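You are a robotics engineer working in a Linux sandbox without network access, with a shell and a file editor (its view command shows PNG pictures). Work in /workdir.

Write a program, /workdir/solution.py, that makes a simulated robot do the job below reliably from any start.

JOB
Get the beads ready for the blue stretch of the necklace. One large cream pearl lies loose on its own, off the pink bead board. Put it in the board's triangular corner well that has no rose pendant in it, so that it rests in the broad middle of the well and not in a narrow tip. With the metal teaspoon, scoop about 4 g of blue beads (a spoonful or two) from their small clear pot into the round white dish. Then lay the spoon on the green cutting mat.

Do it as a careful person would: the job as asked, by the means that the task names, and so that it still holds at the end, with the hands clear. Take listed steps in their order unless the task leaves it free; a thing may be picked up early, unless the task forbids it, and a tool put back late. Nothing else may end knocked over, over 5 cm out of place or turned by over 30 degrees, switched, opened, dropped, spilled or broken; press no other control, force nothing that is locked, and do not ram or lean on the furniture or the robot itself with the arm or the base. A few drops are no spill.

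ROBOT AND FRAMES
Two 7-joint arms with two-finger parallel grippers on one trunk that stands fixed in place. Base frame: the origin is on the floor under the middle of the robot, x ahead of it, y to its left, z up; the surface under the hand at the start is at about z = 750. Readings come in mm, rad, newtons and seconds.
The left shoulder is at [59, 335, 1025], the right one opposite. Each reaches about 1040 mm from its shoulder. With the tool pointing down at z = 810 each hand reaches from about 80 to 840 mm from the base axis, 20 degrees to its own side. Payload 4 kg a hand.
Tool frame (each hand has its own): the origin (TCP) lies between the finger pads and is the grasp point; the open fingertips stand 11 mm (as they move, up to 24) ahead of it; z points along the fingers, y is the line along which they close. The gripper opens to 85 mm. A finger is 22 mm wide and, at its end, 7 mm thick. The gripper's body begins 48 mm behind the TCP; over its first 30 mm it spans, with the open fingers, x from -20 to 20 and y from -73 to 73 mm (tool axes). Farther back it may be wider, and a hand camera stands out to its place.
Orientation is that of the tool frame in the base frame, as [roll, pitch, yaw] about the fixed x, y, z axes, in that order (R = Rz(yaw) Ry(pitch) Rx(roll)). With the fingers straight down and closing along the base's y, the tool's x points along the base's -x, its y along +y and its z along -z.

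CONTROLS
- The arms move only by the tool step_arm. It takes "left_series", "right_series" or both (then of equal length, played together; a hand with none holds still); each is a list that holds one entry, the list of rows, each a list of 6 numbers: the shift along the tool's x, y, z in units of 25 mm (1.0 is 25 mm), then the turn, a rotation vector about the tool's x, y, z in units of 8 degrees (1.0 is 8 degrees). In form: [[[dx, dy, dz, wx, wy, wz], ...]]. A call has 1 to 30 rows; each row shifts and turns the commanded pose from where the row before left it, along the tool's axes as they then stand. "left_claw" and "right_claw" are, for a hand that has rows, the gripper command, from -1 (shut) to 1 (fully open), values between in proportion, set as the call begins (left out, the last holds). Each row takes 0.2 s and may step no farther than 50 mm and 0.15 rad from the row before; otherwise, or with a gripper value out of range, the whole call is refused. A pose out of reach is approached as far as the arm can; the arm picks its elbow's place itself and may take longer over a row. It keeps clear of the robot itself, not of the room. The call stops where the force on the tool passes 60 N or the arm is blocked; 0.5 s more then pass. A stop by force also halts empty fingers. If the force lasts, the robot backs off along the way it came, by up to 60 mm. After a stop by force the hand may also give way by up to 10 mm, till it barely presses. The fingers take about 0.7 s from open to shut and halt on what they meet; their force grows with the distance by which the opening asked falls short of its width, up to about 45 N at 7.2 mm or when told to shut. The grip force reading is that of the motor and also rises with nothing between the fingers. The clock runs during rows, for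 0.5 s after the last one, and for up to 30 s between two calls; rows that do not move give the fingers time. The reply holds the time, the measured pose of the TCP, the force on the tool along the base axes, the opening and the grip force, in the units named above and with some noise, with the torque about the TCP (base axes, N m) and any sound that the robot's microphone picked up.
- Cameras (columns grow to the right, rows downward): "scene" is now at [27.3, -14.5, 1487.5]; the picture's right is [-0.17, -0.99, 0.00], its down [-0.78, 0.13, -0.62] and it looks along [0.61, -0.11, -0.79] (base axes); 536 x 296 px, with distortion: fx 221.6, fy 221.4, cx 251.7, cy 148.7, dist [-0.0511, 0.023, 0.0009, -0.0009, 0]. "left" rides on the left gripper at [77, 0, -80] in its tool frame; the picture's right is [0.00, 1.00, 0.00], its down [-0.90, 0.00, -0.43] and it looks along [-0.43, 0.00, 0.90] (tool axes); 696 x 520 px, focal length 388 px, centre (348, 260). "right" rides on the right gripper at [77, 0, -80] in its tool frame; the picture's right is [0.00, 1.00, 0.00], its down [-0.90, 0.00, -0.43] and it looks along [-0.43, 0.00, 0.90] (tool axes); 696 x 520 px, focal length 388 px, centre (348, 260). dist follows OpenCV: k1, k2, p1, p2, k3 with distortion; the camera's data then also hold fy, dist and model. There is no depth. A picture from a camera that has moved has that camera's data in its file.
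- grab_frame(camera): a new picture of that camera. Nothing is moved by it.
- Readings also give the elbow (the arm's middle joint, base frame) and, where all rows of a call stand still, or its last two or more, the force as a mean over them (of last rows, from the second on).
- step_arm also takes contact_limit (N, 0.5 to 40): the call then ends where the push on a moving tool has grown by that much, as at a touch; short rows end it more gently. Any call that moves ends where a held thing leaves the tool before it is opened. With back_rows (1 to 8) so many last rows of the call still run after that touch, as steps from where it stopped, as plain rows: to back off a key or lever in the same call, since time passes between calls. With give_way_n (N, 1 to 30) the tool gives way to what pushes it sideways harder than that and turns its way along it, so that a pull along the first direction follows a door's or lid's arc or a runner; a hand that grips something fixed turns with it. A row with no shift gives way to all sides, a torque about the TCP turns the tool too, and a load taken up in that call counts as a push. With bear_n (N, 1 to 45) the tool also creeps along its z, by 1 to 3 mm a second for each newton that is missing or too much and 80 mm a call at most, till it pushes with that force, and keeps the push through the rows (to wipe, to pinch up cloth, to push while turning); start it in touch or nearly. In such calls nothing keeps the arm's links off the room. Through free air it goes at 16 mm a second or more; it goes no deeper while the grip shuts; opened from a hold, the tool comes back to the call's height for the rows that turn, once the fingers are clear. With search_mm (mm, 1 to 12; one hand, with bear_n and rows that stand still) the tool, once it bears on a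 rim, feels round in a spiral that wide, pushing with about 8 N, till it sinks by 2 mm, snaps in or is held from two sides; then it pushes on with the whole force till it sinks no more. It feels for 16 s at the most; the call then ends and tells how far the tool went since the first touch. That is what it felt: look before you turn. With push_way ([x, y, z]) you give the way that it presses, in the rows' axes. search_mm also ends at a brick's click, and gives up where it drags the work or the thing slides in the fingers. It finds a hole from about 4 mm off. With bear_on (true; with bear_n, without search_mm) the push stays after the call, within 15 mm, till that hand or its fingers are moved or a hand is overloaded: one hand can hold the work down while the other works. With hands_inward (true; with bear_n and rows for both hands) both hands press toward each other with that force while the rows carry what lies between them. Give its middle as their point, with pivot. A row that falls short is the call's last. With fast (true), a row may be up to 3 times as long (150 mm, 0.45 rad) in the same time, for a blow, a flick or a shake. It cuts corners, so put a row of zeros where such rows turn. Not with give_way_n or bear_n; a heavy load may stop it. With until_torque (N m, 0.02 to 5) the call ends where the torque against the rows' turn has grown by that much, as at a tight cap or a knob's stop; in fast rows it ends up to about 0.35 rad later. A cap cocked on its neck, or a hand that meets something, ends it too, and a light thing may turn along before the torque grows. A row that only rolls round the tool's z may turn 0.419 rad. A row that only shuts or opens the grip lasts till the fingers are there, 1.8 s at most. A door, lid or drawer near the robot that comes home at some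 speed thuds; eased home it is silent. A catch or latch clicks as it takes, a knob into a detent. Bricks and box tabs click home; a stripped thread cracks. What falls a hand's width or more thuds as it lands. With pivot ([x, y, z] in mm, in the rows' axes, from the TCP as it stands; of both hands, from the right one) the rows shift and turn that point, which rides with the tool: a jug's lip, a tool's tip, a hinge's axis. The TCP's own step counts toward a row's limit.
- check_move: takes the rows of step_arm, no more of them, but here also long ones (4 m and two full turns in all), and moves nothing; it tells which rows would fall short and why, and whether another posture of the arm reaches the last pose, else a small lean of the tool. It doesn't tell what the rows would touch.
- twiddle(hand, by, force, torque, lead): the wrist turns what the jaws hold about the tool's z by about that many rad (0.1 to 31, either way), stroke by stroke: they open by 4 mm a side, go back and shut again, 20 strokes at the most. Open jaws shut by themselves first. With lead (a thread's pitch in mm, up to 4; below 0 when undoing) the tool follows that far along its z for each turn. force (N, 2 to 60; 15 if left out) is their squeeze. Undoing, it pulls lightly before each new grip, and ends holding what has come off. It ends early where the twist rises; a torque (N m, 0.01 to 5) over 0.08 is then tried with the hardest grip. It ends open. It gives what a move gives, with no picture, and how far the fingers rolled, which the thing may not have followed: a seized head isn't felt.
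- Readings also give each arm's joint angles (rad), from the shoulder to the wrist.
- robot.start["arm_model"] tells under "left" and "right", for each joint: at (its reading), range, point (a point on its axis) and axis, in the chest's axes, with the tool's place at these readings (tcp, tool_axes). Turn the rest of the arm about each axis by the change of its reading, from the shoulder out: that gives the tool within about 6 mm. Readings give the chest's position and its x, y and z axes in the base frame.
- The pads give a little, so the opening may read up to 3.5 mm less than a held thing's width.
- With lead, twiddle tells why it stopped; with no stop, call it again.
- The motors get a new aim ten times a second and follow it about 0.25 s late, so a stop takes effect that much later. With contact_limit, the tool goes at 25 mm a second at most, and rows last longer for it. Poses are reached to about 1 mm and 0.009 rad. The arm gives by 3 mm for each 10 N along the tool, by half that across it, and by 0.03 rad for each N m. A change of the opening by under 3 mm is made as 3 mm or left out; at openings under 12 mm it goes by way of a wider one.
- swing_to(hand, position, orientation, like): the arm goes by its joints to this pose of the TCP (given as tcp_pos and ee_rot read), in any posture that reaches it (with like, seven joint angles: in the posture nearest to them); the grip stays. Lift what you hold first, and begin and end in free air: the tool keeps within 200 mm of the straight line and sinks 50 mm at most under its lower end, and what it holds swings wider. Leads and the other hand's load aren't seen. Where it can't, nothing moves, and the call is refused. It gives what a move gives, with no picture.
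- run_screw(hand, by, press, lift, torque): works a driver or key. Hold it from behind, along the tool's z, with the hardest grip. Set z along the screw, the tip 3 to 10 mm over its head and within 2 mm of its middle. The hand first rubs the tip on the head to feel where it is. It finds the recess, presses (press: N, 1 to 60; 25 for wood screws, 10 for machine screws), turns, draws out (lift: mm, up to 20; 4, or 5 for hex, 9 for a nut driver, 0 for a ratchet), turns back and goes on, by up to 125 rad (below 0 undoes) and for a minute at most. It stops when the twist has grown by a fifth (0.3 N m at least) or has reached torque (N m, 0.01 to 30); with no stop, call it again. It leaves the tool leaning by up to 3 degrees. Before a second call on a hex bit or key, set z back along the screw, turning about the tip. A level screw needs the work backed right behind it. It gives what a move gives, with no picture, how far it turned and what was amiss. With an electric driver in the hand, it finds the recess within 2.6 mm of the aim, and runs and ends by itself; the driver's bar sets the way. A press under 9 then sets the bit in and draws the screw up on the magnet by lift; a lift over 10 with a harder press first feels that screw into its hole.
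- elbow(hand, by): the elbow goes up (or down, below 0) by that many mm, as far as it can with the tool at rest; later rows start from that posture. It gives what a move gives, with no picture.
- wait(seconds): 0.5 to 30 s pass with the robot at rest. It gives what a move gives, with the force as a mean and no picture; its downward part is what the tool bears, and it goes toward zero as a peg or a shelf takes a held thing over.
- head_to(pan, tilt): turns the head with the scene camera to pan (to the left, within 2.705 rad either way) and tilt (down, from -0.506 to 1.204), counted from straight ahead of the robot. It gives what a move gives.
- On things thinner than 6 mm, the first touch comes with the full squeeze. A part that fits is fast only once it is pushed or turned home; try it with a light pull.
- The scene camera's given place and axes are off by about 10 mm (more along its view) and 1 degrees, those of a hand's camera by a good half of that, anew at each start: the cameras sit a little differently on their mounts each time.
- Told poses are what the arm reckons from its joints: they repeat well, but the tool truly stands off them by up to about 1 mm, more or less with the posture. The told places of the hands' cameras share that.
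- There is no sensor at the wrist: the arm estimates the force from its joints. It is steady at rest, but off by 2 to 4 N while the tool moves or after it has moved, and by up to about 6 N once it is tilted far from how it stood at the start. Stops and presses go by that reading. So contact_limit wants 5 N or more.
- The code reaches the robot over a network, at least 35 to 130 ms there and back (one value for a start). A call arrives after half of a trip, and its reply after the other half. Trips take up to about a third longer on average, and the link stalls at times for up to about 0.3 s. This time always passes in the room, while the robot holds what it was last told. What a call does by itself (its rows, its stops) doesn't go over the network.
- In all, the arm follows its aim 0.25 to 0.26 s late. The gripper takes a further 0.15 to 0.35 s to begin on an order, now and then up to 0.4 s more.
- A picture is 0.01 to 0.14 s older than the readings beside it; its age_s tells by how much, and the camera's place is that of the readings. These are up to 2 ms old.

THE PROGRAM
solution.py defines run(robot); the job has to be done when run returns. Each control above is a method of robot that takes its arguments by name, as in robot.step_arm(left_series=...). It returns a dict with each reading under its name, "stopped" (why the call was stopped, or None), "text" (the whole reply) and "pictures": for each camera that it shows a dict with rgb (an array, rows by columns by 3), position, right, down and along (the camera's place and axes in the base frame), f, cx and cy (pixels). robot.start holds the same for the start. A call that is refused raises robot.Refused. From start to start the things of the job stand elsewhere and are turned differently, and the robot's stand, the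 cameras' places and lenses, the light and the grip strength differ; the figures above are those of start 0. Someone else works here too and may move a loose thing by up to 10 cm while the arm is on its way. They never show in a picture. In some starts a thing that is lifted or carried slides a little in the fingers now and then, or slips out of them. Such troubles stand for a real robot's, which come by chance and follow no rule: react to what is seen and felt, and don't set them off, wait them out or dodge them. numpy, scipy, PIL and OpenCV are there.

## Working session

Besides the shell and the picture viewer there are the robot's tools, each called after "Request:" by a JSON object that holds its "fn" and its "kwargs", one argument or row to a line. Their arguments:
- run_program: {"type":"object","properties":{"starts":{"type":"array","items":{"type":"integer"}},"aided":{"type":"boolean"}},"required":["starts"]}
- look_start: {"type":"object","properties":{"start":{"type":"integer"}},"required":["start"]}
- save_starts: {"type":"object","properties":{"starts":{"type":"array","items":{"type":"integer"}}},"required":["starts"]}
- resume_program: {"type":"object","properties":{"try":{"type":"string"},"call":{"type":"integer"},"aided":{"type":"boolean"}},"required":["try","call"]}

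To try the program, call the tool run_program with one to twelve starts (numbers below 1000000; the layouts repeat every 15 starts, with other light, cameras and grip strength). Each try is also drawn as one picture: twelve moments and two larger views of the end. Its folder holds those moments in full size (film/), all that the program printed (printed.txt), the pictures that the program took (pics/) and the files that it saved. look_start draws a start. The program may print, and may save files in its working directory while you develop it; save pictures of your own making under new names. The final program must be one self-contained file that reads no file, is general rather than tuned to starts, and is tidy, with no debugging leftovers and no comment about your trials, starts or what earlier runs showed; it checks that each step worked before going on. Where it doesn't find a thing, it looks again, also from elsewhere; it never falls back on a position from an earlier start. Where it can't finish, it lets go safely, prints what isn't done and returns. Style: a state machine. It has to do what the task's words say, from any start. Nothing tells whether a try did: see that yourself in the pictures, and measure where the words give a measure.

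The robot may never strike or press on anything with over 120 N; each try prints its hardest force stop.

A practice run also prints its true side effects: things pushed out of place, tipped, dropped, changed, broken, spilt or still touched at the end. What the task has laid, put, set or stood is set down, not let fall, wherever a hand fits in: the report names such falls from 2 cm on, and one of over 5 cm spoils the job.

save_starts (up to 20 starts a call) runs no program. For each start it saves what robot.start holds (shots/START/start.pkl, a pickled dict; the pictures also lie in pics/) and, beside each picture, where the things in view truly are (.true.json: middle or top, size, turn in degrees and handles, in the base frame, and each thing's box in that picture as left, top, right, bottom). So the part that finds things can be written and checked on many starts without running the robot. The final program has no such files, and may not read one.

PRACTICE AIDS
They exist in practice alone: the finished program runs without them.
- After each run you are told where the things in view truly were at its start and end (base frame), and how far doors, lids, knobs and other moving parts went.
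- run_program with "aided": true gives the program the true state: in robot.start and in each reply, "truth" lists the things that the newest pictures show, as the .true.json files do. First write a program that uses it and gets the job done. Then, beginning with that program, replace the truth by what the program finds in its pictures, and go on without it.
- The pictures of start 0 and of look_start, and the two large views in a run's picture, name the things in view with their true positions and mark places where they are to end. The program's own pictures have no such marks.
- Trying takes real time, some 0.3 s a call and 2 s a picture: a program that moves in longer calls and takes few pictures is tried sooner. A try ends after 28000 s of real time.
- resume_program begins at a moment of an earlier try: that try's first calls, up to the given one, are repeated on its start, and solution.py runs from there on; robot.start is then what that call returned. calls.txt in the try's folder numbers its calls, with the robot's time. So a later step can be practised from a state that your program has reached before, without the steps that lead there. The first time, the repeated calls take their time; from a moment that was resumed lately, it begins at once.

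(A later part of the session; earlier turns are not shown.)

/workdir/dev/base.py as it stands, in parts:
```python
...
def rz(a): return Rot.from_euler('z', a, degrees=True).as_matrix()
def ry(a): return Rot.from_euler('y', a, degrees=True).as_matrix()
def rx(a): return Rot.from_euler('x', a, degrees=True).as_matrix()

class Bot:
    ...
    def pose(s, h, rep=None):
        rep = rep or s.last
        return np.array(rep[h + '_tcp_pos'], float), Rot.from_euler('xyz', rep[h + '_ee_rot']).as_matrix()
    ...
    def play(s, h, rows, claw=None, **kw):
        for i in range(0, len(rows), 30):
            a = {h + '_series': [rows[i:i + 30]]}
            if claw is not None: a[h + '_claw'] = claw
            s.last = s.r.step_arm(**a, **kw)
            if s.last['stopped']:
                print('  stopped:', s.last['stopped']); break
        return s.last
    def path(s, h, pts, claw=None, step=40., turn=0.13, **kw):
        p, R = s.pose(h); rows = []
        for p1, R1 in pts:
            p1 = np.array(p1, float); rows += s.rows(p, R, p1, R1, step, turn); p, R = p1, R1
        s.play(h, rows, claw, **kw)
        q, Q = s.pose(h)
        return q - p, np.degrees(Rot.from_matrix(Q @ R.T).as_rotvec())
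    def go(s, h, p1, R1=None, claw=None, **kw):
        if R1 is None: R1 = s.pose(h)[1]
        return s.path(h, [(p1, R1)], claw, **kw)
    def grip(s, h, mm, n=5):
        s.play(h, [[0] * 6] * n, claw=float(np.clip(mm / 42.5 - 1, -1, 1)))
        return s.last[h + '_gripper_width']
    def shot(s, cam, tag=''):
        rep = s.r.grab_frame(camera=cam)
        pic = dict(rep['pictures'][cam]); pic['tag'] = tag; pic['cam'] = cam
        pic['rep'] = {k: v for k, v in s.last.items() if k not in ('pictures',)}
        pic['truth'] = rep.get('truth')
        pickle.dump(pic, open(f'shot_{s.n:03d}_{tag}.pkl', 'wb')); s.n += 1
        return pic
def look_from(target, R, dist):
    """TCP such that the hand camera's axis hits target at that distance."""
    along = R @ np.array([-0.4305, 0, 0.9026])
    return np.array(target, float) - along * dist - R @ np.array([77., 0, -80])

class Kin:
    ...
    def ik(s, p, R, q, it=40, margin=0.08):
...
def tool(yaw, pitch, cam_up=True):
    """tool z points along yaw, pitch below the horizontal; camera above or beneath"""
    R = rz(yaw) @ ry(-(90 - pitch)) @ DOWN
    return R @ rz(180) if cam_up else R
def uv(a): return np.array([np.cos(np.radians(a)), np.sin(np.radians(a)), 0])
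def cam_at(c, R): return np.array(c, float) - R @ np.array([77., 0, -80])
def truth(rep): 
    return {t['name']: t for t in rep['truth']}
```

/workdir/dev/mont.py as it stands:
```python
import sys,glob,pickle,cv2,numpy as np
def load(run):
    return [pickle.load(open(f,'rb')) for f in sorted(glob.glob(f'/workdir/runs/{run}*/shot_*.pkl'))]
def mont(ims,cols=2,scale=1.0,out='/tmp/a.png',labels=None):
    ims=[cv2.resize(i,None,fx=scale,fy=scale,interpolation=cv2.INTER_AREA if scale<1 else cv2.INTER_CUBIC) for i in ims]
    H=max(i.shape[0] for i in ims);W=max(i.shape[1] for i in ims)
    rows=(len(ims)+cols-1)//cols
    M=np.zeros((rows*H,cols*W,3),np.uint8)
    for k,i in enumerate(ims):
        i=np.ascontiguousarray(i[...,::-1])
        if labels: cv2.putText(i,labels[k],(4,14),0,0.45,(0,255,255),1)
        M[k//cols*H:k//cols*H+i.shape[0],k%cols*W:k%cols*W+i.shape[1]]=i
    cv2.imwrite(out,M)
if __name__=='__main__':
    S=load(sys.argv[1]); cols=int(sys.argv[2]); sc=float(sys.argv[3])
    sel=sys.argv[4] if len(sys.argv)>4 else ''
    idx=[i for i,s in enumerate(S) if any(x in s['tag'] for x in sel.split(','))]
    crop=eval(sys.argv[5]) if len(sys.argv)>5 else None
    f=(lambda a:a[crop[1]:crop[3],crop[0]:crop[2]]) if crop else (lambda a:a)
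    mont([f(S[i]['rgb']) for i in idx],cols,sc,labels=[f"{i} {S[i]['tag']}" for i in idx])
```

View /tmp/a.png

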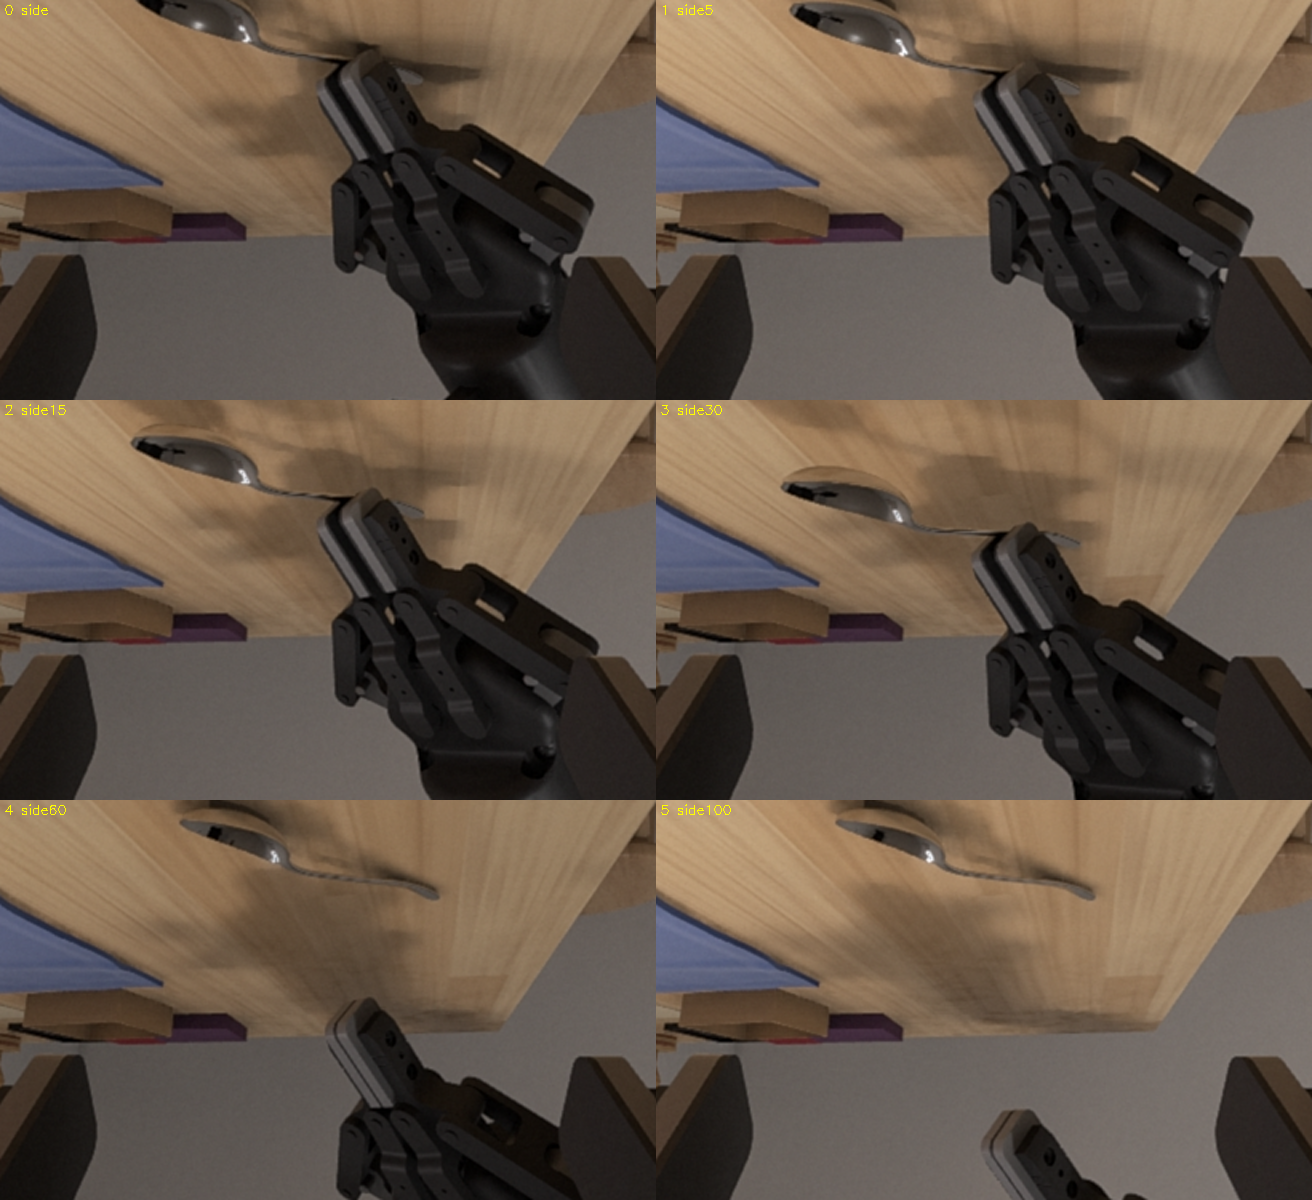

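```bash
cd /workdir && cat >> dev/base.py <<'E'
def pick_spoon(b, robot, al=45, back=28):
    now = lambda n: truth(b.last)[n]
    def plan():
        t = now('teaspoon'); sp = np.array(t['centre']); u = uv(t['yaw'])
        R = tool(t['yaw'], al)
        corner = sp - back * u; corner[2] = 750
        return corner - R @ np.array([-11, 0, 24.]), R
    for k in range(3):
        g, R = plan(); b.go('left', g + [0, 0, 40], R, claw=-0.3); b.last = robot.wait(seconds=2)
        g, R = plan(); b.go('left', g + [0, 0, 8], R, step=12)
        b.go('left', g + [0, 0, -6], R, step=2, contact_limit=6)
        b.play('left', [list(R.T @ [0, 0, 0.7] / 25) + [0, 0, 0]])
        print('grip', b.grip('left', 0), b.last['left_gripper_force'], b.pose('left')[0] - g, now('teaspoon'))
        b.go('left', g + [0, 0, 100], R, step=15)
        if b.last['left_gripper_width'] > 3 and not b.last['stopped']: return True
E
cat > dev/e9.py <<'E'
def run(robot):
    b = Bot(robot)
    now = lambda n: truth(b.last)[n]
    b.go('right', [500,-250,950], tool(60,60,False))
    pick_spoon(b, robot)
    b.shot('left','held')
    R = tool(-30, 45); p = np.array([490., -20, 900])
    print(b.go('left', p, R)); print(now('teaspoon'), b.pose('left'))
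    Rr = tool(60, 25.5, False)
    mid = p + 45 * uv(-30) + [0,0,-18]
    print(b.go('right', look_from(mid, Rr, 230), Rr)); b.shot('right', 'side')
    print(b.go('right', look_from(mid+20*uv(-30), Rr, 170), Rr)); b.shot('right', 'side'); b.shot('left','held')
    print(b.last['text'])
E
cat dev/base.py dev/e9.py > solution.py
```

```text
(no output)
```

Request:
{"fn": "resume_program", "kwargs": {
  "try": "009_start4",
  "call": 18,
  "aided": true
}}

```text
start 4: the program ran to its end; ended at 41 s after 15 calls; force stops 0; side effects: bead spoon is still touched; picture: runs/011_start4/film.png
truly, at the start (base frame, mm): 8 mm cream pearl bead middle [600.0, -210.0, 754.0], turned -90.0 degrees; bead board corner well top [744.0, -142.0, 755.0], turned -90.0 degrees; teaspoon middle [497.0, 356.0, 757.0], turned -52.0 degrees; pot of blue beads middle [531.0, -141.0, 780.0], turned -44.0 degrees; sorting dish middle [418.0, 71.0, 766.0], turned 177.0 degrees; cutting mat middle [868.0, -50.0, 751.0], turned -90.0 degrees; rose pendant middle [730.0, 15.0, 769.0], turned -90.0 degrees; beading line spool middle [821.0, 166.0, 773.0], turned -90.0 degrees; pliers middle [728.0, -488.0, 758.0], turned -20.0 degrees
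truly, at the end (base frame, mm): 8 mm cream pearl bead middle [600.0, -210.0, 754.0], turned -90.0 degrees; bead board corner well top [744.0, -142.0, 755.0], turned -90.0 degrees; teaspoon middle [522.0, -39.0, 882.0], turned -32.0 degrees; pot of blue beads middle [531.0, -141.0, 780.0], turned -44.0 degrees; sorting dish middle [418.0, 71.0, 766.0], turned 177.0 degrees; cutting mat middle [868.0, -50.0, 751.0], turned -90.0 degrees; rose pendant middle [730.0, 15.0, 769.0], turned -90.0 degrees; cream pearl bead middle [744.0, -70.0, 766.0], turned -1.0 degrees; blue pearl bead middle [745.0, -76.0, 766.0], turned -80.0 degrees; cream pearl bead middle [743.0, -65.0, 766.0], turned -93.0 degrees; cream pearl bead middle [746.0, -82.0, 766.0], turned -44.0 degrees; cream pearl bead middle [743.0, -59.0, 766.0], turned 0.0 degrees; cream pearl bead middle [748.0, -87.0, 766.0], turned -100.0 degrees; cream pearl bead middle [743.0, -53.0, 766.0], turned -145.0 degrees; blue pearl bead middle [750.0, -92.0, 766.0], turned -74.0 degrees; cream pearl bead middle [744.0, -48.0, 766.0], turned -162.0 degrees
  stopped: stopped in row 7 (left hand): the force on the tool changed by as much as was asked; the commanded pose now lies on the row's line, as far along as the tool got
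grip 7.6 40.0 [-0.01706206 -0.20316188  0.45126266] {'name': 'teaspoon', 'centre': [485.0, 376.0, 757.0], 'size': [140.0, 29.0, 14.0], 'yaw': -55.0, 'tilt': 13, 'foot_top_z': [747.0, 768.0], 'handles': [[474.0, 392.0, 757.0]]}
(array([-0.1, -0.6,  0.3]), array([-0.11469938,  0.09251363, -0.11121733]))
{'name': 'teaspoon', 'centre': [522.0, -39.0, 882.0], 'size': [140.0, 29.0, 14.0], 'yaw': -32.0, 'tilt': 14, 'foot_top_z': [872.0, 893.0], 'handles': [[505.0, -29.0, 882.0]]} (array([489.9, -20.6, 900.3]), array([[ 0.61282789, -0.50167805,  0.61054166],
       [-0.35332725, -0.86505068, -0.35615612],
       [ 0.70682518,  0.0025414 , -0.7073837 ]]))
(array([ 0.15174628, -0.05358899,  0.1380601 ]), array([ 0.0057082 , -0.02018511, -0.12260446]))
(array([-0.36901694,  0.98444486, -0.86095883]), array([-0.06667144,  0.0837428 ,  0.27685384]))
time: 41.2
left_tcp_pos: [490.1, -20.2, 900.0]
left_ee_rot: [3.137, -0.785, -0.523]
left_contact_force: [-1.1, 1.8, 1.4]
left_moment: [0.08, 0.09, -0.02]
left_gripper_width: 7.6
left_gripper_force: 40.0
left_joint angles: [0.557, 0.506, -0.293, 2.173, -0.792, -0.428, 0.639]
left_elbow: [235.2, 228.1, 1393.9]
right_tcp_pos: [513.6, -107.5, 916.2]
right_ee_rot: [3.14, 1.124, -2.091]
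right_contact_force: [-1.0, 1.1, -1.8]
right_moment: [0.1, -0.04, -0.3]
right_gripper_width: 85.3
right_gripper_force: 0.0
right_joint angles: [-0.82, 1.794, -1.84, 2.269, 2.007, 0.869, 2.688]
right_elbow: [331.1, -640.1, 937.1]
right joints allow a turn about the tool's z of: [5.934, -1.571]
chest position: [-0.1, -0.1, 1024.8]
chest axes: [[1.0, 0.0, 0.0], [0.0, 1.0, 0.0], [0.0, 0.0, 1.0]]
head pan, tilt: [-0.199, 1.018]
```

```bash
cd /workdir && python3 dev/mont.py 011 2 1.2; cat runs/011*/calls.txt | tr '\n' ';'
```

```text
1 5.7 s swing_to;2 7.2 s step_arm;3 7.9 s step_arm;4 8.0 s grab_frame;5 9.2 s step_arm;6 11.1 s step_arm;7 12.1 s wait;8 12.9 s step_arm;9 13.9 s wait;10 14.7 s step_arm;11 15.8 s wait;12 16.5 s step_arm;13 17.6 s wait;14 17.6 s grab_frame;15 19.8 s step_arm;16 19.8 s grab_frame;17 21.8 s step_arm;18 21.9 s grab_frame;19 24.3 s step_arm;20 25.2 s step_arm;21 27.8 s wait;22 28.9 s step_arm;23 30.9 s step_arm;24 31.6 s step_arm;25 33.8 s step_arm;26 35.7 s step_arm;27 35.8 s grab_frame;28 38.7 s step_arm;29 40.2 s step_arm;30 40.3 s grab_frame;31 41.2 s step_arm;32 41.3 s grab_frame;33 41.4 s grab_frame;
```

View /tmp/a.png

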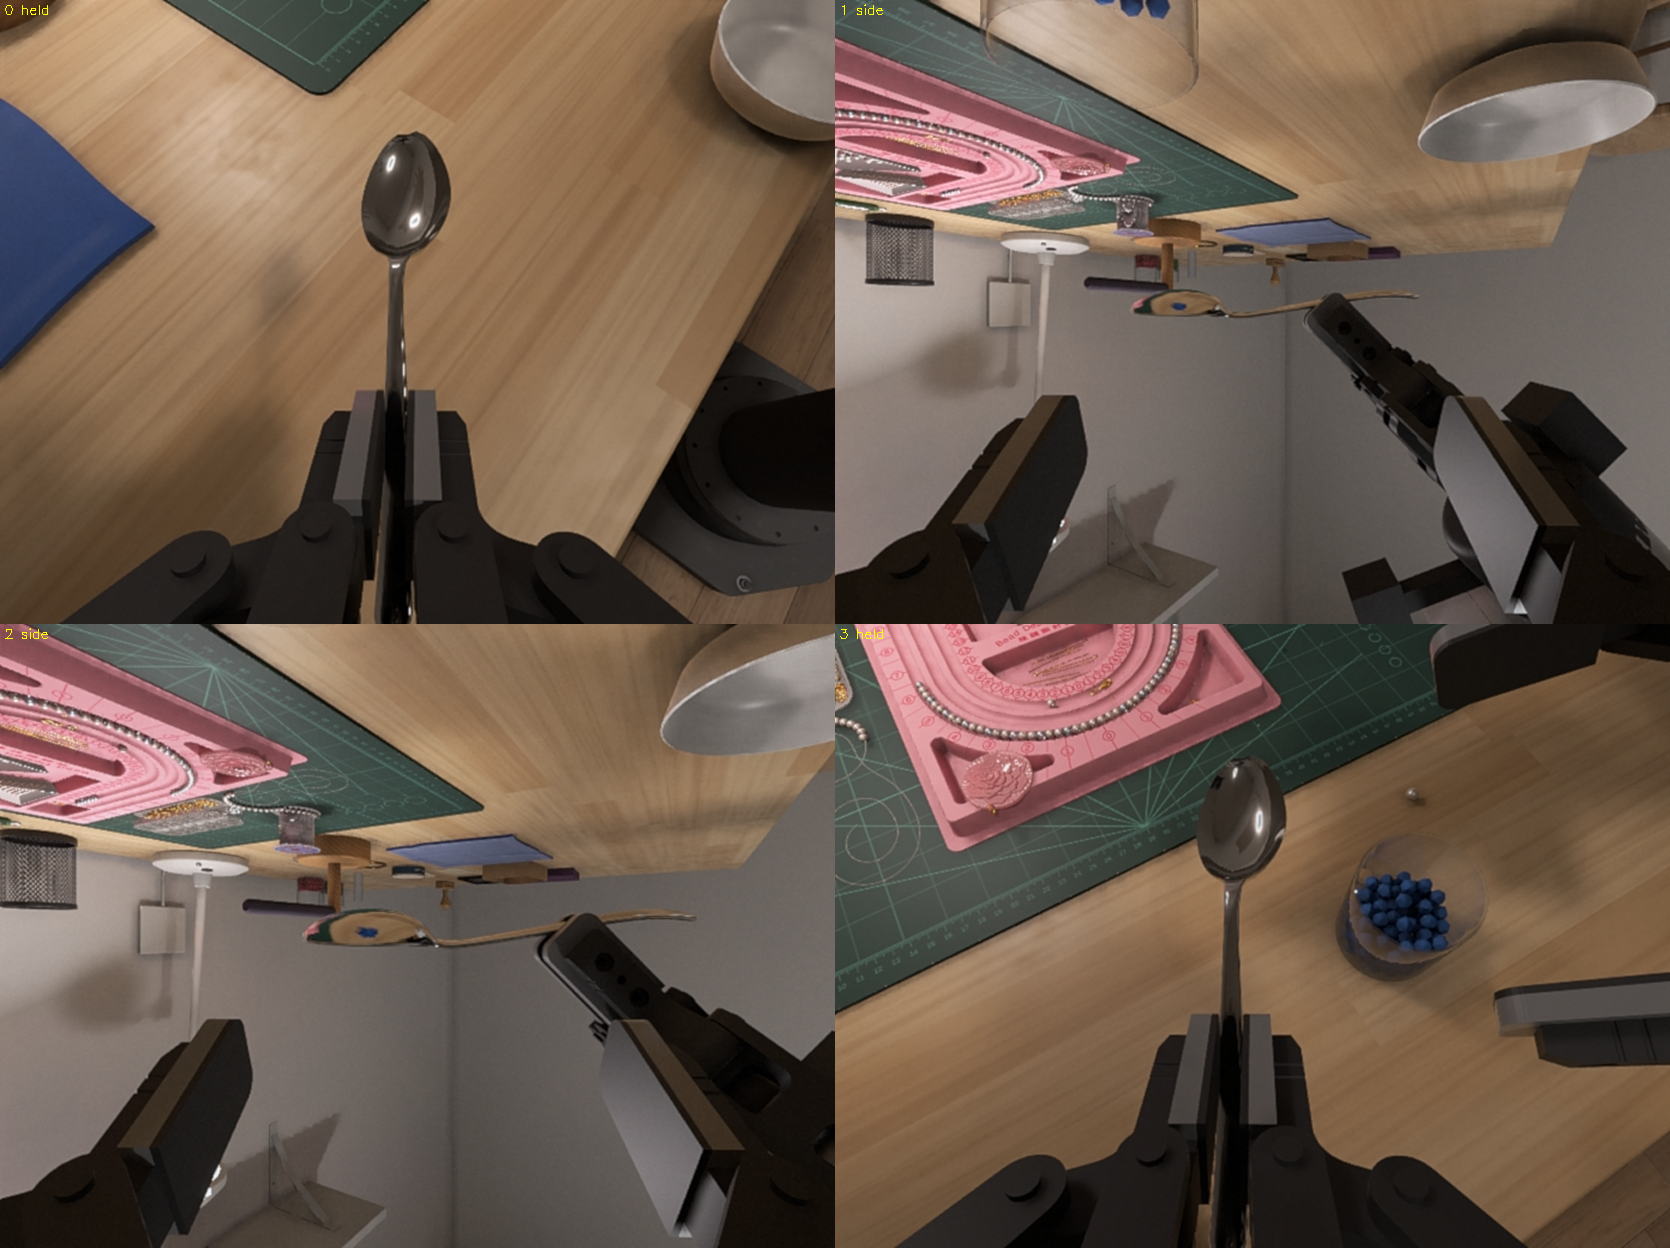

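```bash
cd /workdir && cat >> dev/base.py <<'E'
class Spoon:
    """tip and spoon axes (u, left, up) in the tool frame"""
    def __init__(s, al=45, back=28, roll=0.):
        R = tool(0, al)
        tcp = np.array([-back, 0, 750.4]) - R @ np.array([-11, 0, 24.])
        s.tip = R.T @ (np.array([70, 0, 758.5]) - tcp); s.axes = R.T @ rx(roll)
    def pose(s, tip, yaw, pitch, roll=0.):
        R = rz(yaw) @ ry(pitch) @ rx(roll) @ s.axes.T
        return np.array(tip, float) - R @ s.tip, R
E
cat > dev/e10.py <<'E'
def run(robot):
    b = Bot(robot)
    now = lambda n: truth(b.last)[n]
    S = Spoon(); yaw = -30; u = uv(yaw)
    pot = np.array(now('pot of blue beads')['centre']); pot[2] = 750
    Rr = tool(60, 40, False)
    c = pot - 170 * uv(60) + [0,0,55]
    print(b.path('right', [(cam_at(c+[0,0,80], Rr), Rr), (cam_at(c, Rr), Rr)]))
    def P(s, z, pitch): return S.pose(pot + s * u + [0, 0, z], yaw, pitch)
    def show(tag):
        b.shot('right', 'r_' + tag); t = now('teaspoon'); p = now('pot of blue beads')
        print(tag, 'pot', p['centre'], p['tilt'], 'spoon', t['centre'], t['tilt'], b.last['left_contact_force'])
    print(b.path('left', [P(-5, 110, 30), P(-5, 70, 55)])); show('above')
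    for w in [(-2, 34, 55), (8, 20, 55), (17, 7, 53), (23, 12, 46), (24, 22, 39), (24, 34, 30), (24, 48, 17), (24, 66, 3)]:
        b.path('left', [P(*w)], step=4, turn=0.04); show(str(w))
    b.shot('left', 'l_out')
E
cat dev/base.py dev/e10.py > solution.py
```

```text
(no output)
```

Request:
{"fn": "resume_program", "kwargs": {
  "try": "011_start4",
  "call": 28,
  "aided": true
}}

```text
start 4: the program ran to its end; ended at 58 s after 20 calls; force stops 0; side effects: bead spoon is still touched; picture: runs/012_start4/film.png
truly, at the start (base frame, mm): 8 mm cream pearl bead middle [600.0, -210.0, 754.0], turned -90.0 degrees; bead board corner well top [744.0, -142.0, 755.0], turned -90.0 degrees; teaspoon middle [497.0, 356.0, 757.0], turned -52.0 degrees; pot of blue beads middle [531.0, -141.0, 780.0], turned -44.0 degrees; sorting dish middle [418.0, 71.0, 766.0], turned 177.0 degrees; cutting mat middle [868.0, -50.0, 751.0], turned -90.0 degrees; rose pendant middle [730.0, 15.0, 769.0], turned -90.0 degrees; beading line spool middle [821.0, 166.0, 773.0], turned -90.0 degrees; pliers middle [728.0, -488.0, 758.0], turned -20.0 degrees
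truly, at the end (base frame, mm): 8 mm cream pearl bead middle [600.0, -210.0, 754.0], turned -90.0 degrees; bead board corner well top [744.0, -142.0, 755.0], turned -90.0 degrees; teaspoon middle [490.0, -118.0, 819.0], turned -34.0 degrees; pot of blue beads middle [531.0, -141.0, 780.0], turned -43.0 degrees; sorting dish middle [418.0, 71.0, 766.0], turned 177.0 degrees; cutting mat middle [868.0, -50.0, 751.0], turned -90.0 degrees; cream pearl bead middle [752.0, -98.0, 766.0], turned -87.0 degrees; blue pearl bead middle [758.0, -107.0, 766.0], turned 46.0 degrees; cream pearl bead middle [764.0, -117.0, 766.0], turned -95.0 degrees; blue pearl bead middle [768.0, -121.0, 766.0], turned -62.0 degrees; cream pearl bead middle [743.0, -53.0, 766.0], turned -145.0 degrees; cream pearl bead middle [772.0, -125.0, 766.0], turned -98.0 degrees; cream pearl bead middle [744.0, -48.0, 766.0], turned -162.0 degrees; cream pearl bead middle [776.0, -129.0, 766.0], turned -62.0 degrees; cream pearl bead middle [744.0, -42.0, 766.0], turned -69.0 degrees; blue pearl bead middle [781.0, -132.0, 766.0], turned -88.0 degrees
truly, parts that move: bead organiser lid turns from 0 (shut) to 110 (open) degrees: -0 at the start, -0 to -0 on the way, -0 at the end
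(array([ 0.4108993 ,  0.58758205, -0.26241335]), array([ 0.33061506, -0.03922038, -0.04850667]))
(array([ 0.26526902, -0.02259039,  0.34381268]), array([ 0.33565249, -0.1625444 ,  0.02592356]))
above pot [531.0, -141.0, 780.0] 0 spoon [491.0, -118.0, 877.0] 58 [-1.5, 1.4, 1.0]
(-2, 34, 55) pot [530.0, -140.0, 780.0] 0 spoon [493.0, -119.0, 841.0] 58 [0.6, 1.1, 1.1]
(8, 20, 55) pot [530.0, -140.0, 780.0] 0 spoon [502.0, -125.0, 826.0] 58 [0.5, 1.1, 0.7]
(17, 7, 53) pot [530.0, -140.0, 780.0] 0 spoon [508.0, -128.0, 812.0] 56 [-0.8, 0.3, 1.5]
(23, 12, 46) pot [530.0, -141.0, 780.0] 0 spoon [507.0, -128.0, 812.0] 49 [-1.1, 0.6, 0.5]
(24, 22, 39) pot [531.0, -141.0, 780.0] 0 spoon [504.0, -127.0, 815.0] 44 [-1.1, 1.5, -0.3]
(24, 34, 30) pot [531.0, -141.0, 780.0] 0 spoon [498.0, -123.0, 818.0] 37 [-0.5, 1.0, -0.5]
(24, 48, 17) pot [531.0, -141.0, 780.0] 0 spoon [493.0, -120.0, 818.0] 27 [-1.1, 1.0, 0.1]
(24, 66, 3) pot [531.0, -141.0, 780.0] 0 spoon [490.0, -118.0, 819.0] 21 [-1.4, 2.3, 1.1]
```

```bash
cd /workdir && cat > dev/side.py <<'E'
import sys; sys.path.insert(0,'/workdir/dev')
from mont import *
S=load(sys.argv[1]); cols=int(sys.argv[2]) if len(sys.argv)>2 else 5; sc=float(sys.argv[3]) if len(sys.argv)>3 else 1
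ims=[(s['rgb'][150:450,210:510][::-1,::-1] if s['tag'].startswith('r_') else s['rgb'][20:320,190:490]) for s in S]
mont(ims,cols,sc,labels=[s['tag'] for s in S])
E
python3 dev/side.py 012 5 1.2
```

```text
(no output)
```

View /tmp/a.png

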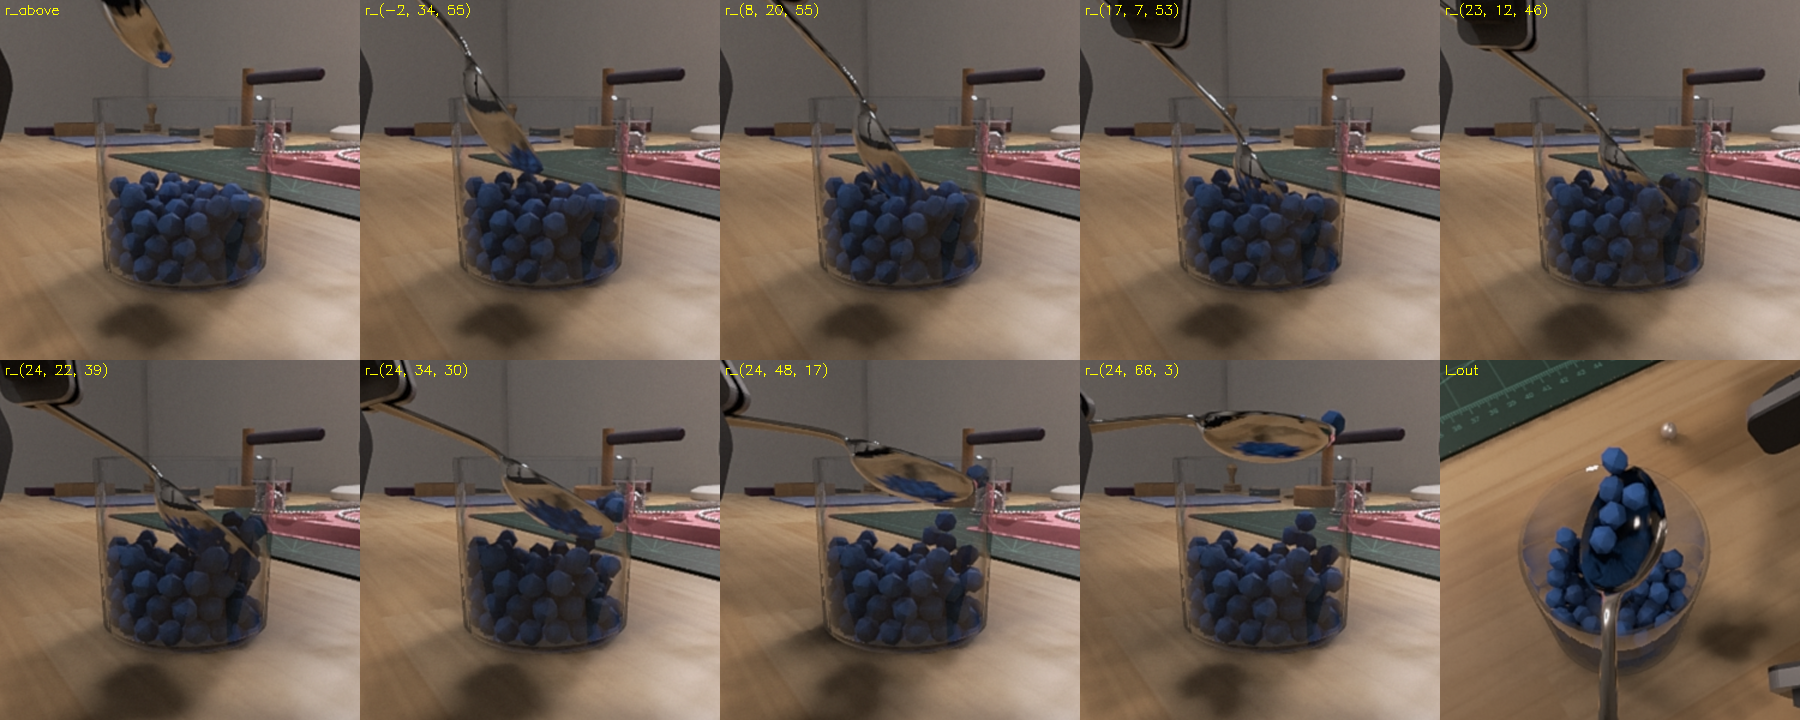

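```bash
cd /workdir && cat > dev/e11.py <<'E'
def run(robot):
    b = Bot(robot)
    now = lambda n: truth(b.last)[n]
    if robot.start['time'] < 1:
        t = now('teaspoon'); R = tool(t['yaw'], 45); p = np.array(t['centre']) + [0,0,120] - 40*uv(t['yaw'])
        q, e = Kin(robot.start, 'left').ik(p, R, [0.3,0.6,0,1.7,0,0.2,0])
        b.last = robot.swing_to(hand='left', position=list(p), orientation=list(Rot.from_matrix(R).as_euler('xyz')), like=list(q))
        pick_spoon(b, robot)
    S = Spoon(); yaw = -45; u = uv(yaw)
    def P(s, z, pitch): return S.pose(pot + s * u + [0, 0, z], yaw, pitch)
    for k in range(2):
        pot = np.array(now('pot of blue beads')['centre']); pot[2] = 750
        print(b.path('left', [P(-5, 110, 30)]))
    pot = np.array(now('pot of blue beads')['centre']); pot[2] = 750
    Rr = tool(45, 40, False); c = pot - 170 * uv(45) + [0,0,55]
    print(b.path('right', [(cam_at(c+[0,0,80], Rr), Rr), (cam_at(c, Rr), Rr)]))
    def show(tag):
        b.shot('right', 'r_' + tag); t = now('teaspoon'); p = now('pot of blue beads')
        print(tag, 'pot', p['centre'], p['tilt'], 'spoon', t['centre'], t['tilt'], b.last['left_gripper_width'])
    up = [(24, 22, 37), (24, 34, 27), (24, 48, 14), (24, 66, 0)]
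    trials = {
      'A': [(-2, 34, 55), (17, 7, 53), (23, 12, 46)] + up,
      'B': [(-10, 40, 76), (-10, 5, 76), (6, 4, 62), (22, 5, 50), (24, 12, 44)] + up,
      'C': [(-15, 40, 82), (-15, 5, 82), (-3, 5, 68), (8, 8, 57), (18, 14, 46), (23, 22, 37)] + up[1:],
    }
    for name in 'BCAB':
        W = trials[name]
        pot = np.array(now('pot of blue beads')['centre']); pot[2] = 750
        b.path('left', [P(W[0][0], 70, W[0][2])], step=15, turn=0.12)
        print(b.path('left', [P(*w) for w in W[:-3]], step=5, turn=0.05)); show(name + ' deep')
        b.path('left', [P(*w) for w in W[-3:]], step=5, turn=0.05); show(name + ' out'); b.shot('left', name)
        b.path('left', [P(5, 55, 40), P(0, 50, 75)], step=10, turn=0.12)
E
cat dev/base.py dev/e11.py > solution.py
```

```text
(no output)
```

Request:
{"fn": "run_program", "kwargs": {
  "starts": [7],
  "aided": true
}}

```text
start 7: the program ran to its end; ended at 83 s after 39 calls; force stops 0; side effects: bead spoon tipped; bead spoon is still touched; picture: runs/013_start7/film.png
truly, at the start (base frame, mm): 8 mm cream pearl bead middle [550.0, -210.0, 754.0], turned -90.0 degrees; bead board corner well top [694.0, -142.0, 755.0], turned -90.0 degrees; teaspoon middle [430.0, 320.0, 757.0], turned -70.0 degrees; pot of blue beads middle [530.0, -11.0, 780.0], turned 13.0 degrees; sorting dish middle [381.0, 49.0, 766.0], turned 9.0 degrees; cutting mat middle [818.0, -50.0, 751.0], turned -90.0 degrees; rose pendant middle [680.0, 16.0, 769.0], turned -90.0 degrees; beading line spool middle [771.0, 166.0, 773.0], turned -90.0 degrees; gold eye pin middle [766.0, -56.0, 756.0], turned -90.0 degrees; 4 mm silver ring lid middle [819.0, 123.0, 767.0], turned to -0.0 degrees (shut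 0.0, open 105.0); gold head pin middle [772.0, -54.0, 756.0], turned -86.0 degrees; 4 mm gold ring lid middle [819.0, 91.0, 767.0], turned to -0.0 degrees (shut 0.0, open 105.0); 5 mm silver ring lid middle [839.0, 124.0, 767.0], turned to -0.0 degrees (shut 0.0, open 105.0); 8 mm purple pearl bead middle [800.0, -334.0, 758.0], turned -86.0 degrees; 5 mm gold ring lid middle [840.0, 90.0, 767.0], turned to -0.0 degrees (shut 0.0, open 105.0); bead design board middle [816.0, -57.0, 759.0], turned -90.0 degrees
truly, at the end (base frame, mm): bead board corner well top [694.0, -142.0, 755.0], turned -90.0 degrees; teaspoon middle [502.0, 18.0, 891.0], turned -44.0 degrees; pot of blue beads middle [513.0, 6.0, 780.0], turned 5.0 degrees; sorting dish middle [381.0, 49.0, 766.0], turned 9.0 degrees; cutting mat middle [818.0, -50.0, 751.0], turned -90.0 degrees; rose pendant middle [680.0, 16.0, 769.0], turned -90.0 degrees; cream pearl bead middle [693.0, -59.0, 766.0], turned 0.0 degrees; cream pearl bead middle [693.0, -53.0, 766.0], turned -145.0 degrees; cream pearl bead middle [694.0, -48.0, 766.0], turned -162.0 degrees; cream pearl bead middle [693.0, -65.0, 766.0], turned -93.0 degrees; cream pearl bead middle [694.0, -42.0, 766.0], turned -69.0 degrees; cream pearl bead middle [694.0, -70.0, 766.0], turned -1.0 degrees; blue pearl bead middle [695.0, -76.0, 766.0], turned -80.0 degrees; blue pearl bead middle [695.0, -36.0, 766.0], turned -120.0 degrees; cream pearl bead middle [697.0, -31.0, 766.0], turned -74.0 degrees; cream pearl bead middle [696.0, -81.0, 766.0], turned -44.0 degrees
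truly, parts that move: 4 mm silver ring lid turns from 0 (shut) to 105 (open) degrees: -0 at the start, -0 to -0 on the way, -0 at the end; 4 mm gold ring lid turns from 0 (shut) to 105 (open) degrees: -0 at the start, -0 to -0 on the way, -0 at the end; 5 mm silver ring lid turns from 0 (shut) to 105 (open) degrees: -0 at the start, -0 to -0 on the way, -0 at the end; 5 mm gold ring lid turns from 0 (shut) to 105 (open) degrees: -0 at the start, -0 to -0 on the way, -0 at the end
  stopped: stopped in row 7 (left hand): the force on the tool changed by as much as was asked; the commanded pose now lies on the row's line, as far along as the tool got
grip 7.8 32.9 [0.32054593 0.3505873  0.45126266] {'name': 'teaspoon', 'centre': [430.0, 320.0, 757.0], 'size': [140.0, 29.0, 14.0], 'yaw': -71.0, 'tilt': 0, 'foot_top_z': [750.0, 764.0], 'handles': [[424.0, 339.0, 757.0]]}
(array([ 1.09098019,  0.50901981, -0.01442356]), array([0.05671605, 0.08899916, 0.30327154]))
(array([-0.40901981, -0.19098019, -0.01442356]), array([-0.07049035,  0.05414791,  0.05648216]))
(array([ 0.67613539, -0.02386461, -0.16241335]), array([ 0.05512195,  0.0277479 , -0.20542223]))
(array([ 19.3783571, -19.2783571,  69.1937376]), array([25.55320803, 25.22106913, -0.12491702]))
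B deep pot [530.0, -11.0, 780.0] 0 spoon [509.0, 11.0, 878.0] 73 7.8
B out pot [530.0, -11.0, 780.0] 0 spoon [494.0, 26.0, 815.0] 3 7.8
(array([ 1.18546388, -1.98546388, -0.7062624 ]), array([-6.2879691 , -6.13942164, -0.22557   ]))
C deep pot [530.0, -11.0, 780.0] 0 spoon [505.0, 14.0, 818.0] 34 7.0
C out pot [527.0, -7.0, 780.0] 0 spoon [491.0, 29.0, 812.0] 5 7.0
(array([ 0.3783571,  0.4216429, -0.5062624]), array([0.08285756, 0.21088975, 0.06757275]))
A deep pot [525.0, -5.0, 780.0] 0 spoon [495.0, 26.0, 822.0] 35 6.7
A out pot [522.0, -3.0, 780.0] 0 spoon [483.0, 37.0, 814.0] 3 6.7
(array([ 0.6783571,  0.6216429, -0.1062624]), array([-0.07894616,  0.04889925, -0.21908674]))
B deep pot [519.0, 0.0, 780.0] 0 spoon [486.0, 35.0, 827.0] 37 6.3
B out pot [513.0, 6.0, 780.0] 0 spoon [472.0, 46.0, 814.0] 2 6.3
```

```bash
cd /workdir && python3 dev/side.py 013 6 1; cat runs/013*/calls.txt | head -16| tr '\n' ';'
```

```text
1 4.8 s swing_to;2 6.3 s step_arm;3 9.0 s wait;4 10.2 s step_arm;5 12.2 s step_arm;6 13.1 s step_arm;7 15.3 s step_arm;8 17.4 s step_arm;9 19.7 s step_arm;10 20.6 s step_arm;11 24.3 s step_arm;12 27.2 s step_arm;13 28.4 s step_arm;14 28.6 s grab_frame;15 34.6 s step_arm;16 34.8 s grab_frame;
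```

View /tmp/a.png

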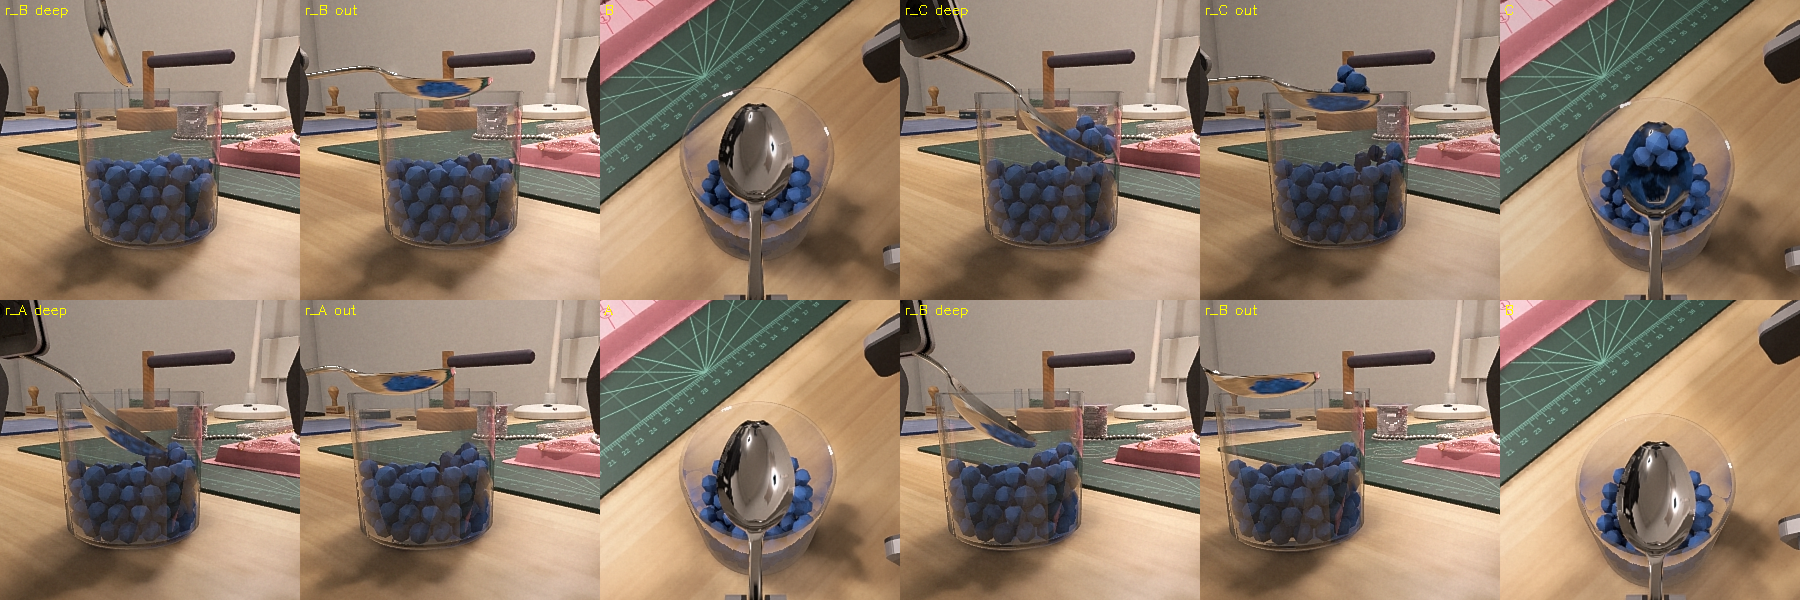

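```bash
cd /workdir && python3 - <<'E'
import re
s=open('dev/base.py').read()
s=s.replace("""            if s.last['stopped']:
                print('  stopped:', s.last['stopped']); break""","""            for ln in s.last['text'].split('\\n'):
                if 'reach' in ln or 'sound' in ln or 'short' in ln or 'clear' in ln: print('  !', ln[:200])
            if s.last['stopped']:
                print('  stopped:', s.last['stopped'][:90]); break""")
s+='''
def inhand(b, h='left'):
    t = truth(b.last)['teaspoon']; p, R = b.pose(h)
    return (tool(0,45) @ R.T @ (np.array(t['centre']) - p)).round(1), b.last[h + '_gripper_width'], b.last[h+'_gripper_force'], b.last['time']
'''
open('dev/base.py','w').write(s)
E
cat > dev/e12.py <<'E'
def run(robot):
    b = Bot(robot)
    now = lambda n: truth(b.last)[n]
    S = Spoon(); yaw = -45; u = uv(yaw)
    def P(s, z, pitch): return S.pose(pot + s * u + [0, 0, z], yaw, pitch)
    pot = np.array(now('pot of blue beads')['centre']); pot[2] = 820
    up = [(24, 22, 37), (24, 34, 27), (24, 48, 14), (24, 66, 0)]
    trials = {
      'A': [(-2, 34, 55), (17, 7, 53), (23, 12, 46)] + up,
      'B': [(-10, 40, 76), (-10, 5, 76), (6, 4, 62), (22, 5, 50), (24, 12, 44)] + up,
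      'C': [(-15, 40, 82), (-15, 5, 82), (-3, 5, 68), (8, 8, 57), (18, 14, 46), (23, 22, 37)] + up[1:],
    }
    print(inhand(b))
    for name in 'BCAB':
        W = trials[name]
        b.path('left', [P(W[0][0], 70, W[0][2])], step=15, turn=0.12); print(name, inhand(b))
        b.path('left', [P(*w) for w in W[:-3]], step=5, turn=0.05); print(name, inhand(b))
        b.path('left', [P(*w) for w in W[-3:]], step=5, turn=0.05); print(name, inhand(b))
E
cat dev/base.py dev/e12.py > solution.py
```

```text
(no output)
```

Request:
{"fn": "resume_program", "kwargs": {
  "try": "013_start7",
  "call": 10,
  "aided": true
}}

```text
start 7: the program ran to its end; ended at 63 s after 12 calls; force stops 0; side effects: bead spoon is still touched; picture: runs/014_start7/film.png
truly, at the start (base frame, mm): 8 mm cream pearl bead middle [550.0, -210.0, 754.0], turned -90.0 degrees; bead board corner well top [694.0, -142.0, 755.0], turned -90.0 degrees; teaspoon middle [430.0, 320.0, 757.0], turned -70.0 degrees; pot of blue beads middle [530.0, -11.0, 780.0], turned 13.0 degrees; sorting dish middle [381.0, 49.0, 766.0], turned 9.0 degrees; cutting mat middle [818.0, -50.0, 751.0], turned -90.0 degrees; rose pendant middle [680.0, 16.0, 769.0], turned -90.0 degrees; beading line spool middle [771.0, 166.0, 773.0], turned -90.0 degrees; gold eye pin middle [766.0, -56.0, 756.0], turned -90.0 degrees; 4 mm silver ring lid middle [819.0, 123.0, 767.0], turned to -0.0 degrees (shut 0.0, open 105.0); gold head pin middle [772.0, -54.0, 756.0], turned -86.0 degrees; 4 mm gold ring lid middle [819.0, 91.0, 767.0], turned to -0.0 degrees (shut 0.0, open 105.0); 5 mm silver ring lid middle [839.0, 124.0, 767.0], turned to -0.0 degrees (shut 0.0, open 105.0); 8 mm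 purple pearl bead middle [800.0, -334.0, 758.0], turned -86.0 degrees; 5 mm gold ring lid middle [840.0, 90.0, 767.0], turned to -0.0 degrees (shut 0.0, open 105.0); bead design board middle [816.0, -57.0, 759.0], turned -90.0 degrees
truly, at the end (base frame, mm): 8 mm cream pearl bead middle [550.0, -210.0, 754.0], turned -90.0 degrees; bead board corner well top [694.0, -142.0, 755.0], turned -90.0 degrees; teaspoon middle [484.0, 36.0, 881.0], turned -45.0 degrees; pot of blue beads middle [530.0, -11.0, 780.0], turned 13.0 degrees; sorting dish middle [381.0, 49.0, 766.0], turned 9.0 degrees; cutting mat middle [818.0, -50.0, 751.0], turned -90.0 degrees; rose pendant middle [680.0, 16.0, 769.0], turned -90.0 degrees; gold lobster clasp middle [721.0, -74.0, 766.0], turned -76.0 degrees; beading line spool middle [771.0, 166.0, 773.0], turned -90.0 degrees; gold head pin middle [772.0, -54.0, 756.0], turned -86.0 degrees; 4 mm gold ring lid middle [819.0, 91.0, 767.0], turned to -0.0 degrees (shut 0.0, open 105.0); bead design board middle [816.0, -57.0, 759.0], turned -90.0 degrees; 4 mm silver ring lid middle [819.0, 123.0, 767.0], turned to -0.0 degrees (shut 0.0, open 105.0); 5 mm gold ring lid middle [840.0, 90.0, 767.0], turned to -0.0 degrees (shut 0.0, open 105.0); 5 mm silver ring lid middle [839.0, 124.0, 767.0], turned to -0.0 degrees (shut 0.0, open 105.0); tray of white pearls middle [843.0, -75.0, 761.0], turned -99.0 degrees
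truly, parts that move: 4 mm silver ring lid turns from 0 (shut) to 105 (open) degrees: -0 at the start, -0 to -0 on the way, -0 at the end; 4 mm gold ring lid turns from 0 (shut) to 105 (open) degrees: -0 at the start, -0 to -0 on the way, -0 at the end; 5 mm silver ring lid turns from 0 (shut) to 105 (open) degrees: -0 at the start, -0 to -0 on the way, -0 at the end; 5 mm gold ring lid turns from 0 (shut) to 105 (open) degrees: -0 at the start, -0 to -0 on the way, -0 at the end
(array([ 37.3,   0.2, -17.8]), 7.8, 32.6, 20.6)
  ! left hand out of reach, approached as far as the arm can: row 7 (row 7: joint 6 at its end (1 is at the shoulder); short by 14.0 mm and 0.122 rad)
B (array([ 37.6,  -0.1, -17.4]), 7.8, 32.9, 22.8)
  ! left hand out of reach, approached as far as the arm can: row 2 (row 2: joint 6 at its end (1 is at the shoulder); short by 3.0 mm and 0.017 rad)
B (array([ 36.9,   0.4, -17.4]), 7.8, 32.8, 23.9)
B (array([ 32.8,  -0.2, -19.6]), 7.8, 32.7, 29.5)
  ! left hand out of reach, approached as far as the arm can: row 11 (row 11: joint 6 at its end (1 is at the shoulder); short by 11.0 mm and 0.122 rad)
C (array([ 27.4,   0.3, -21.2]), 7.0, 32.6, 32.9)
  ! left hand out of reach, approached as far as the arm can: row 1 (row 1: joint 6 at its end (1 is at the shoulder); short by 3.0 mm and 0.052 rad)
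C (array([ 28.3,  -0.4, -20.7]), 7.0, 32.6, 33.8)
C (array([ 27.3,   0.3, -20.8]), 7.0, 32.7, 39.4)
A (array([ 27.7,   0.5, -20.4]), 7.0, 33.1, 42.8)
A (array([ 21.3,   0.4, -20.9]), 6.7, 31.9, 48.6)
A (array([ 20.7,   0.8, -20.9]), 6.7, 32.9, 52.0)
  ! left hand out of reach, approached as far as the arm can: row 11 (row 11: joint 6 at its end (1 is at the shoulder); short by 3.0 mm and 0.035 rad)
B (array([ 18.9,   0.4, -21.6]), 6.7, 32.5, 55.5)
  ! left hand out of reach, approached as far as the arm can: row 2 (row 2: joint 6 at its end (1 is at the shoulder); short by 6.0 mm and 0.052 rad)
B (array([ 18.7,   0.6, -21.5]), 6.7, 31.7, 56.7)
B (array([ 18.3,   0.4, -21.5]), 6.7, 31.8, 62.6)
```

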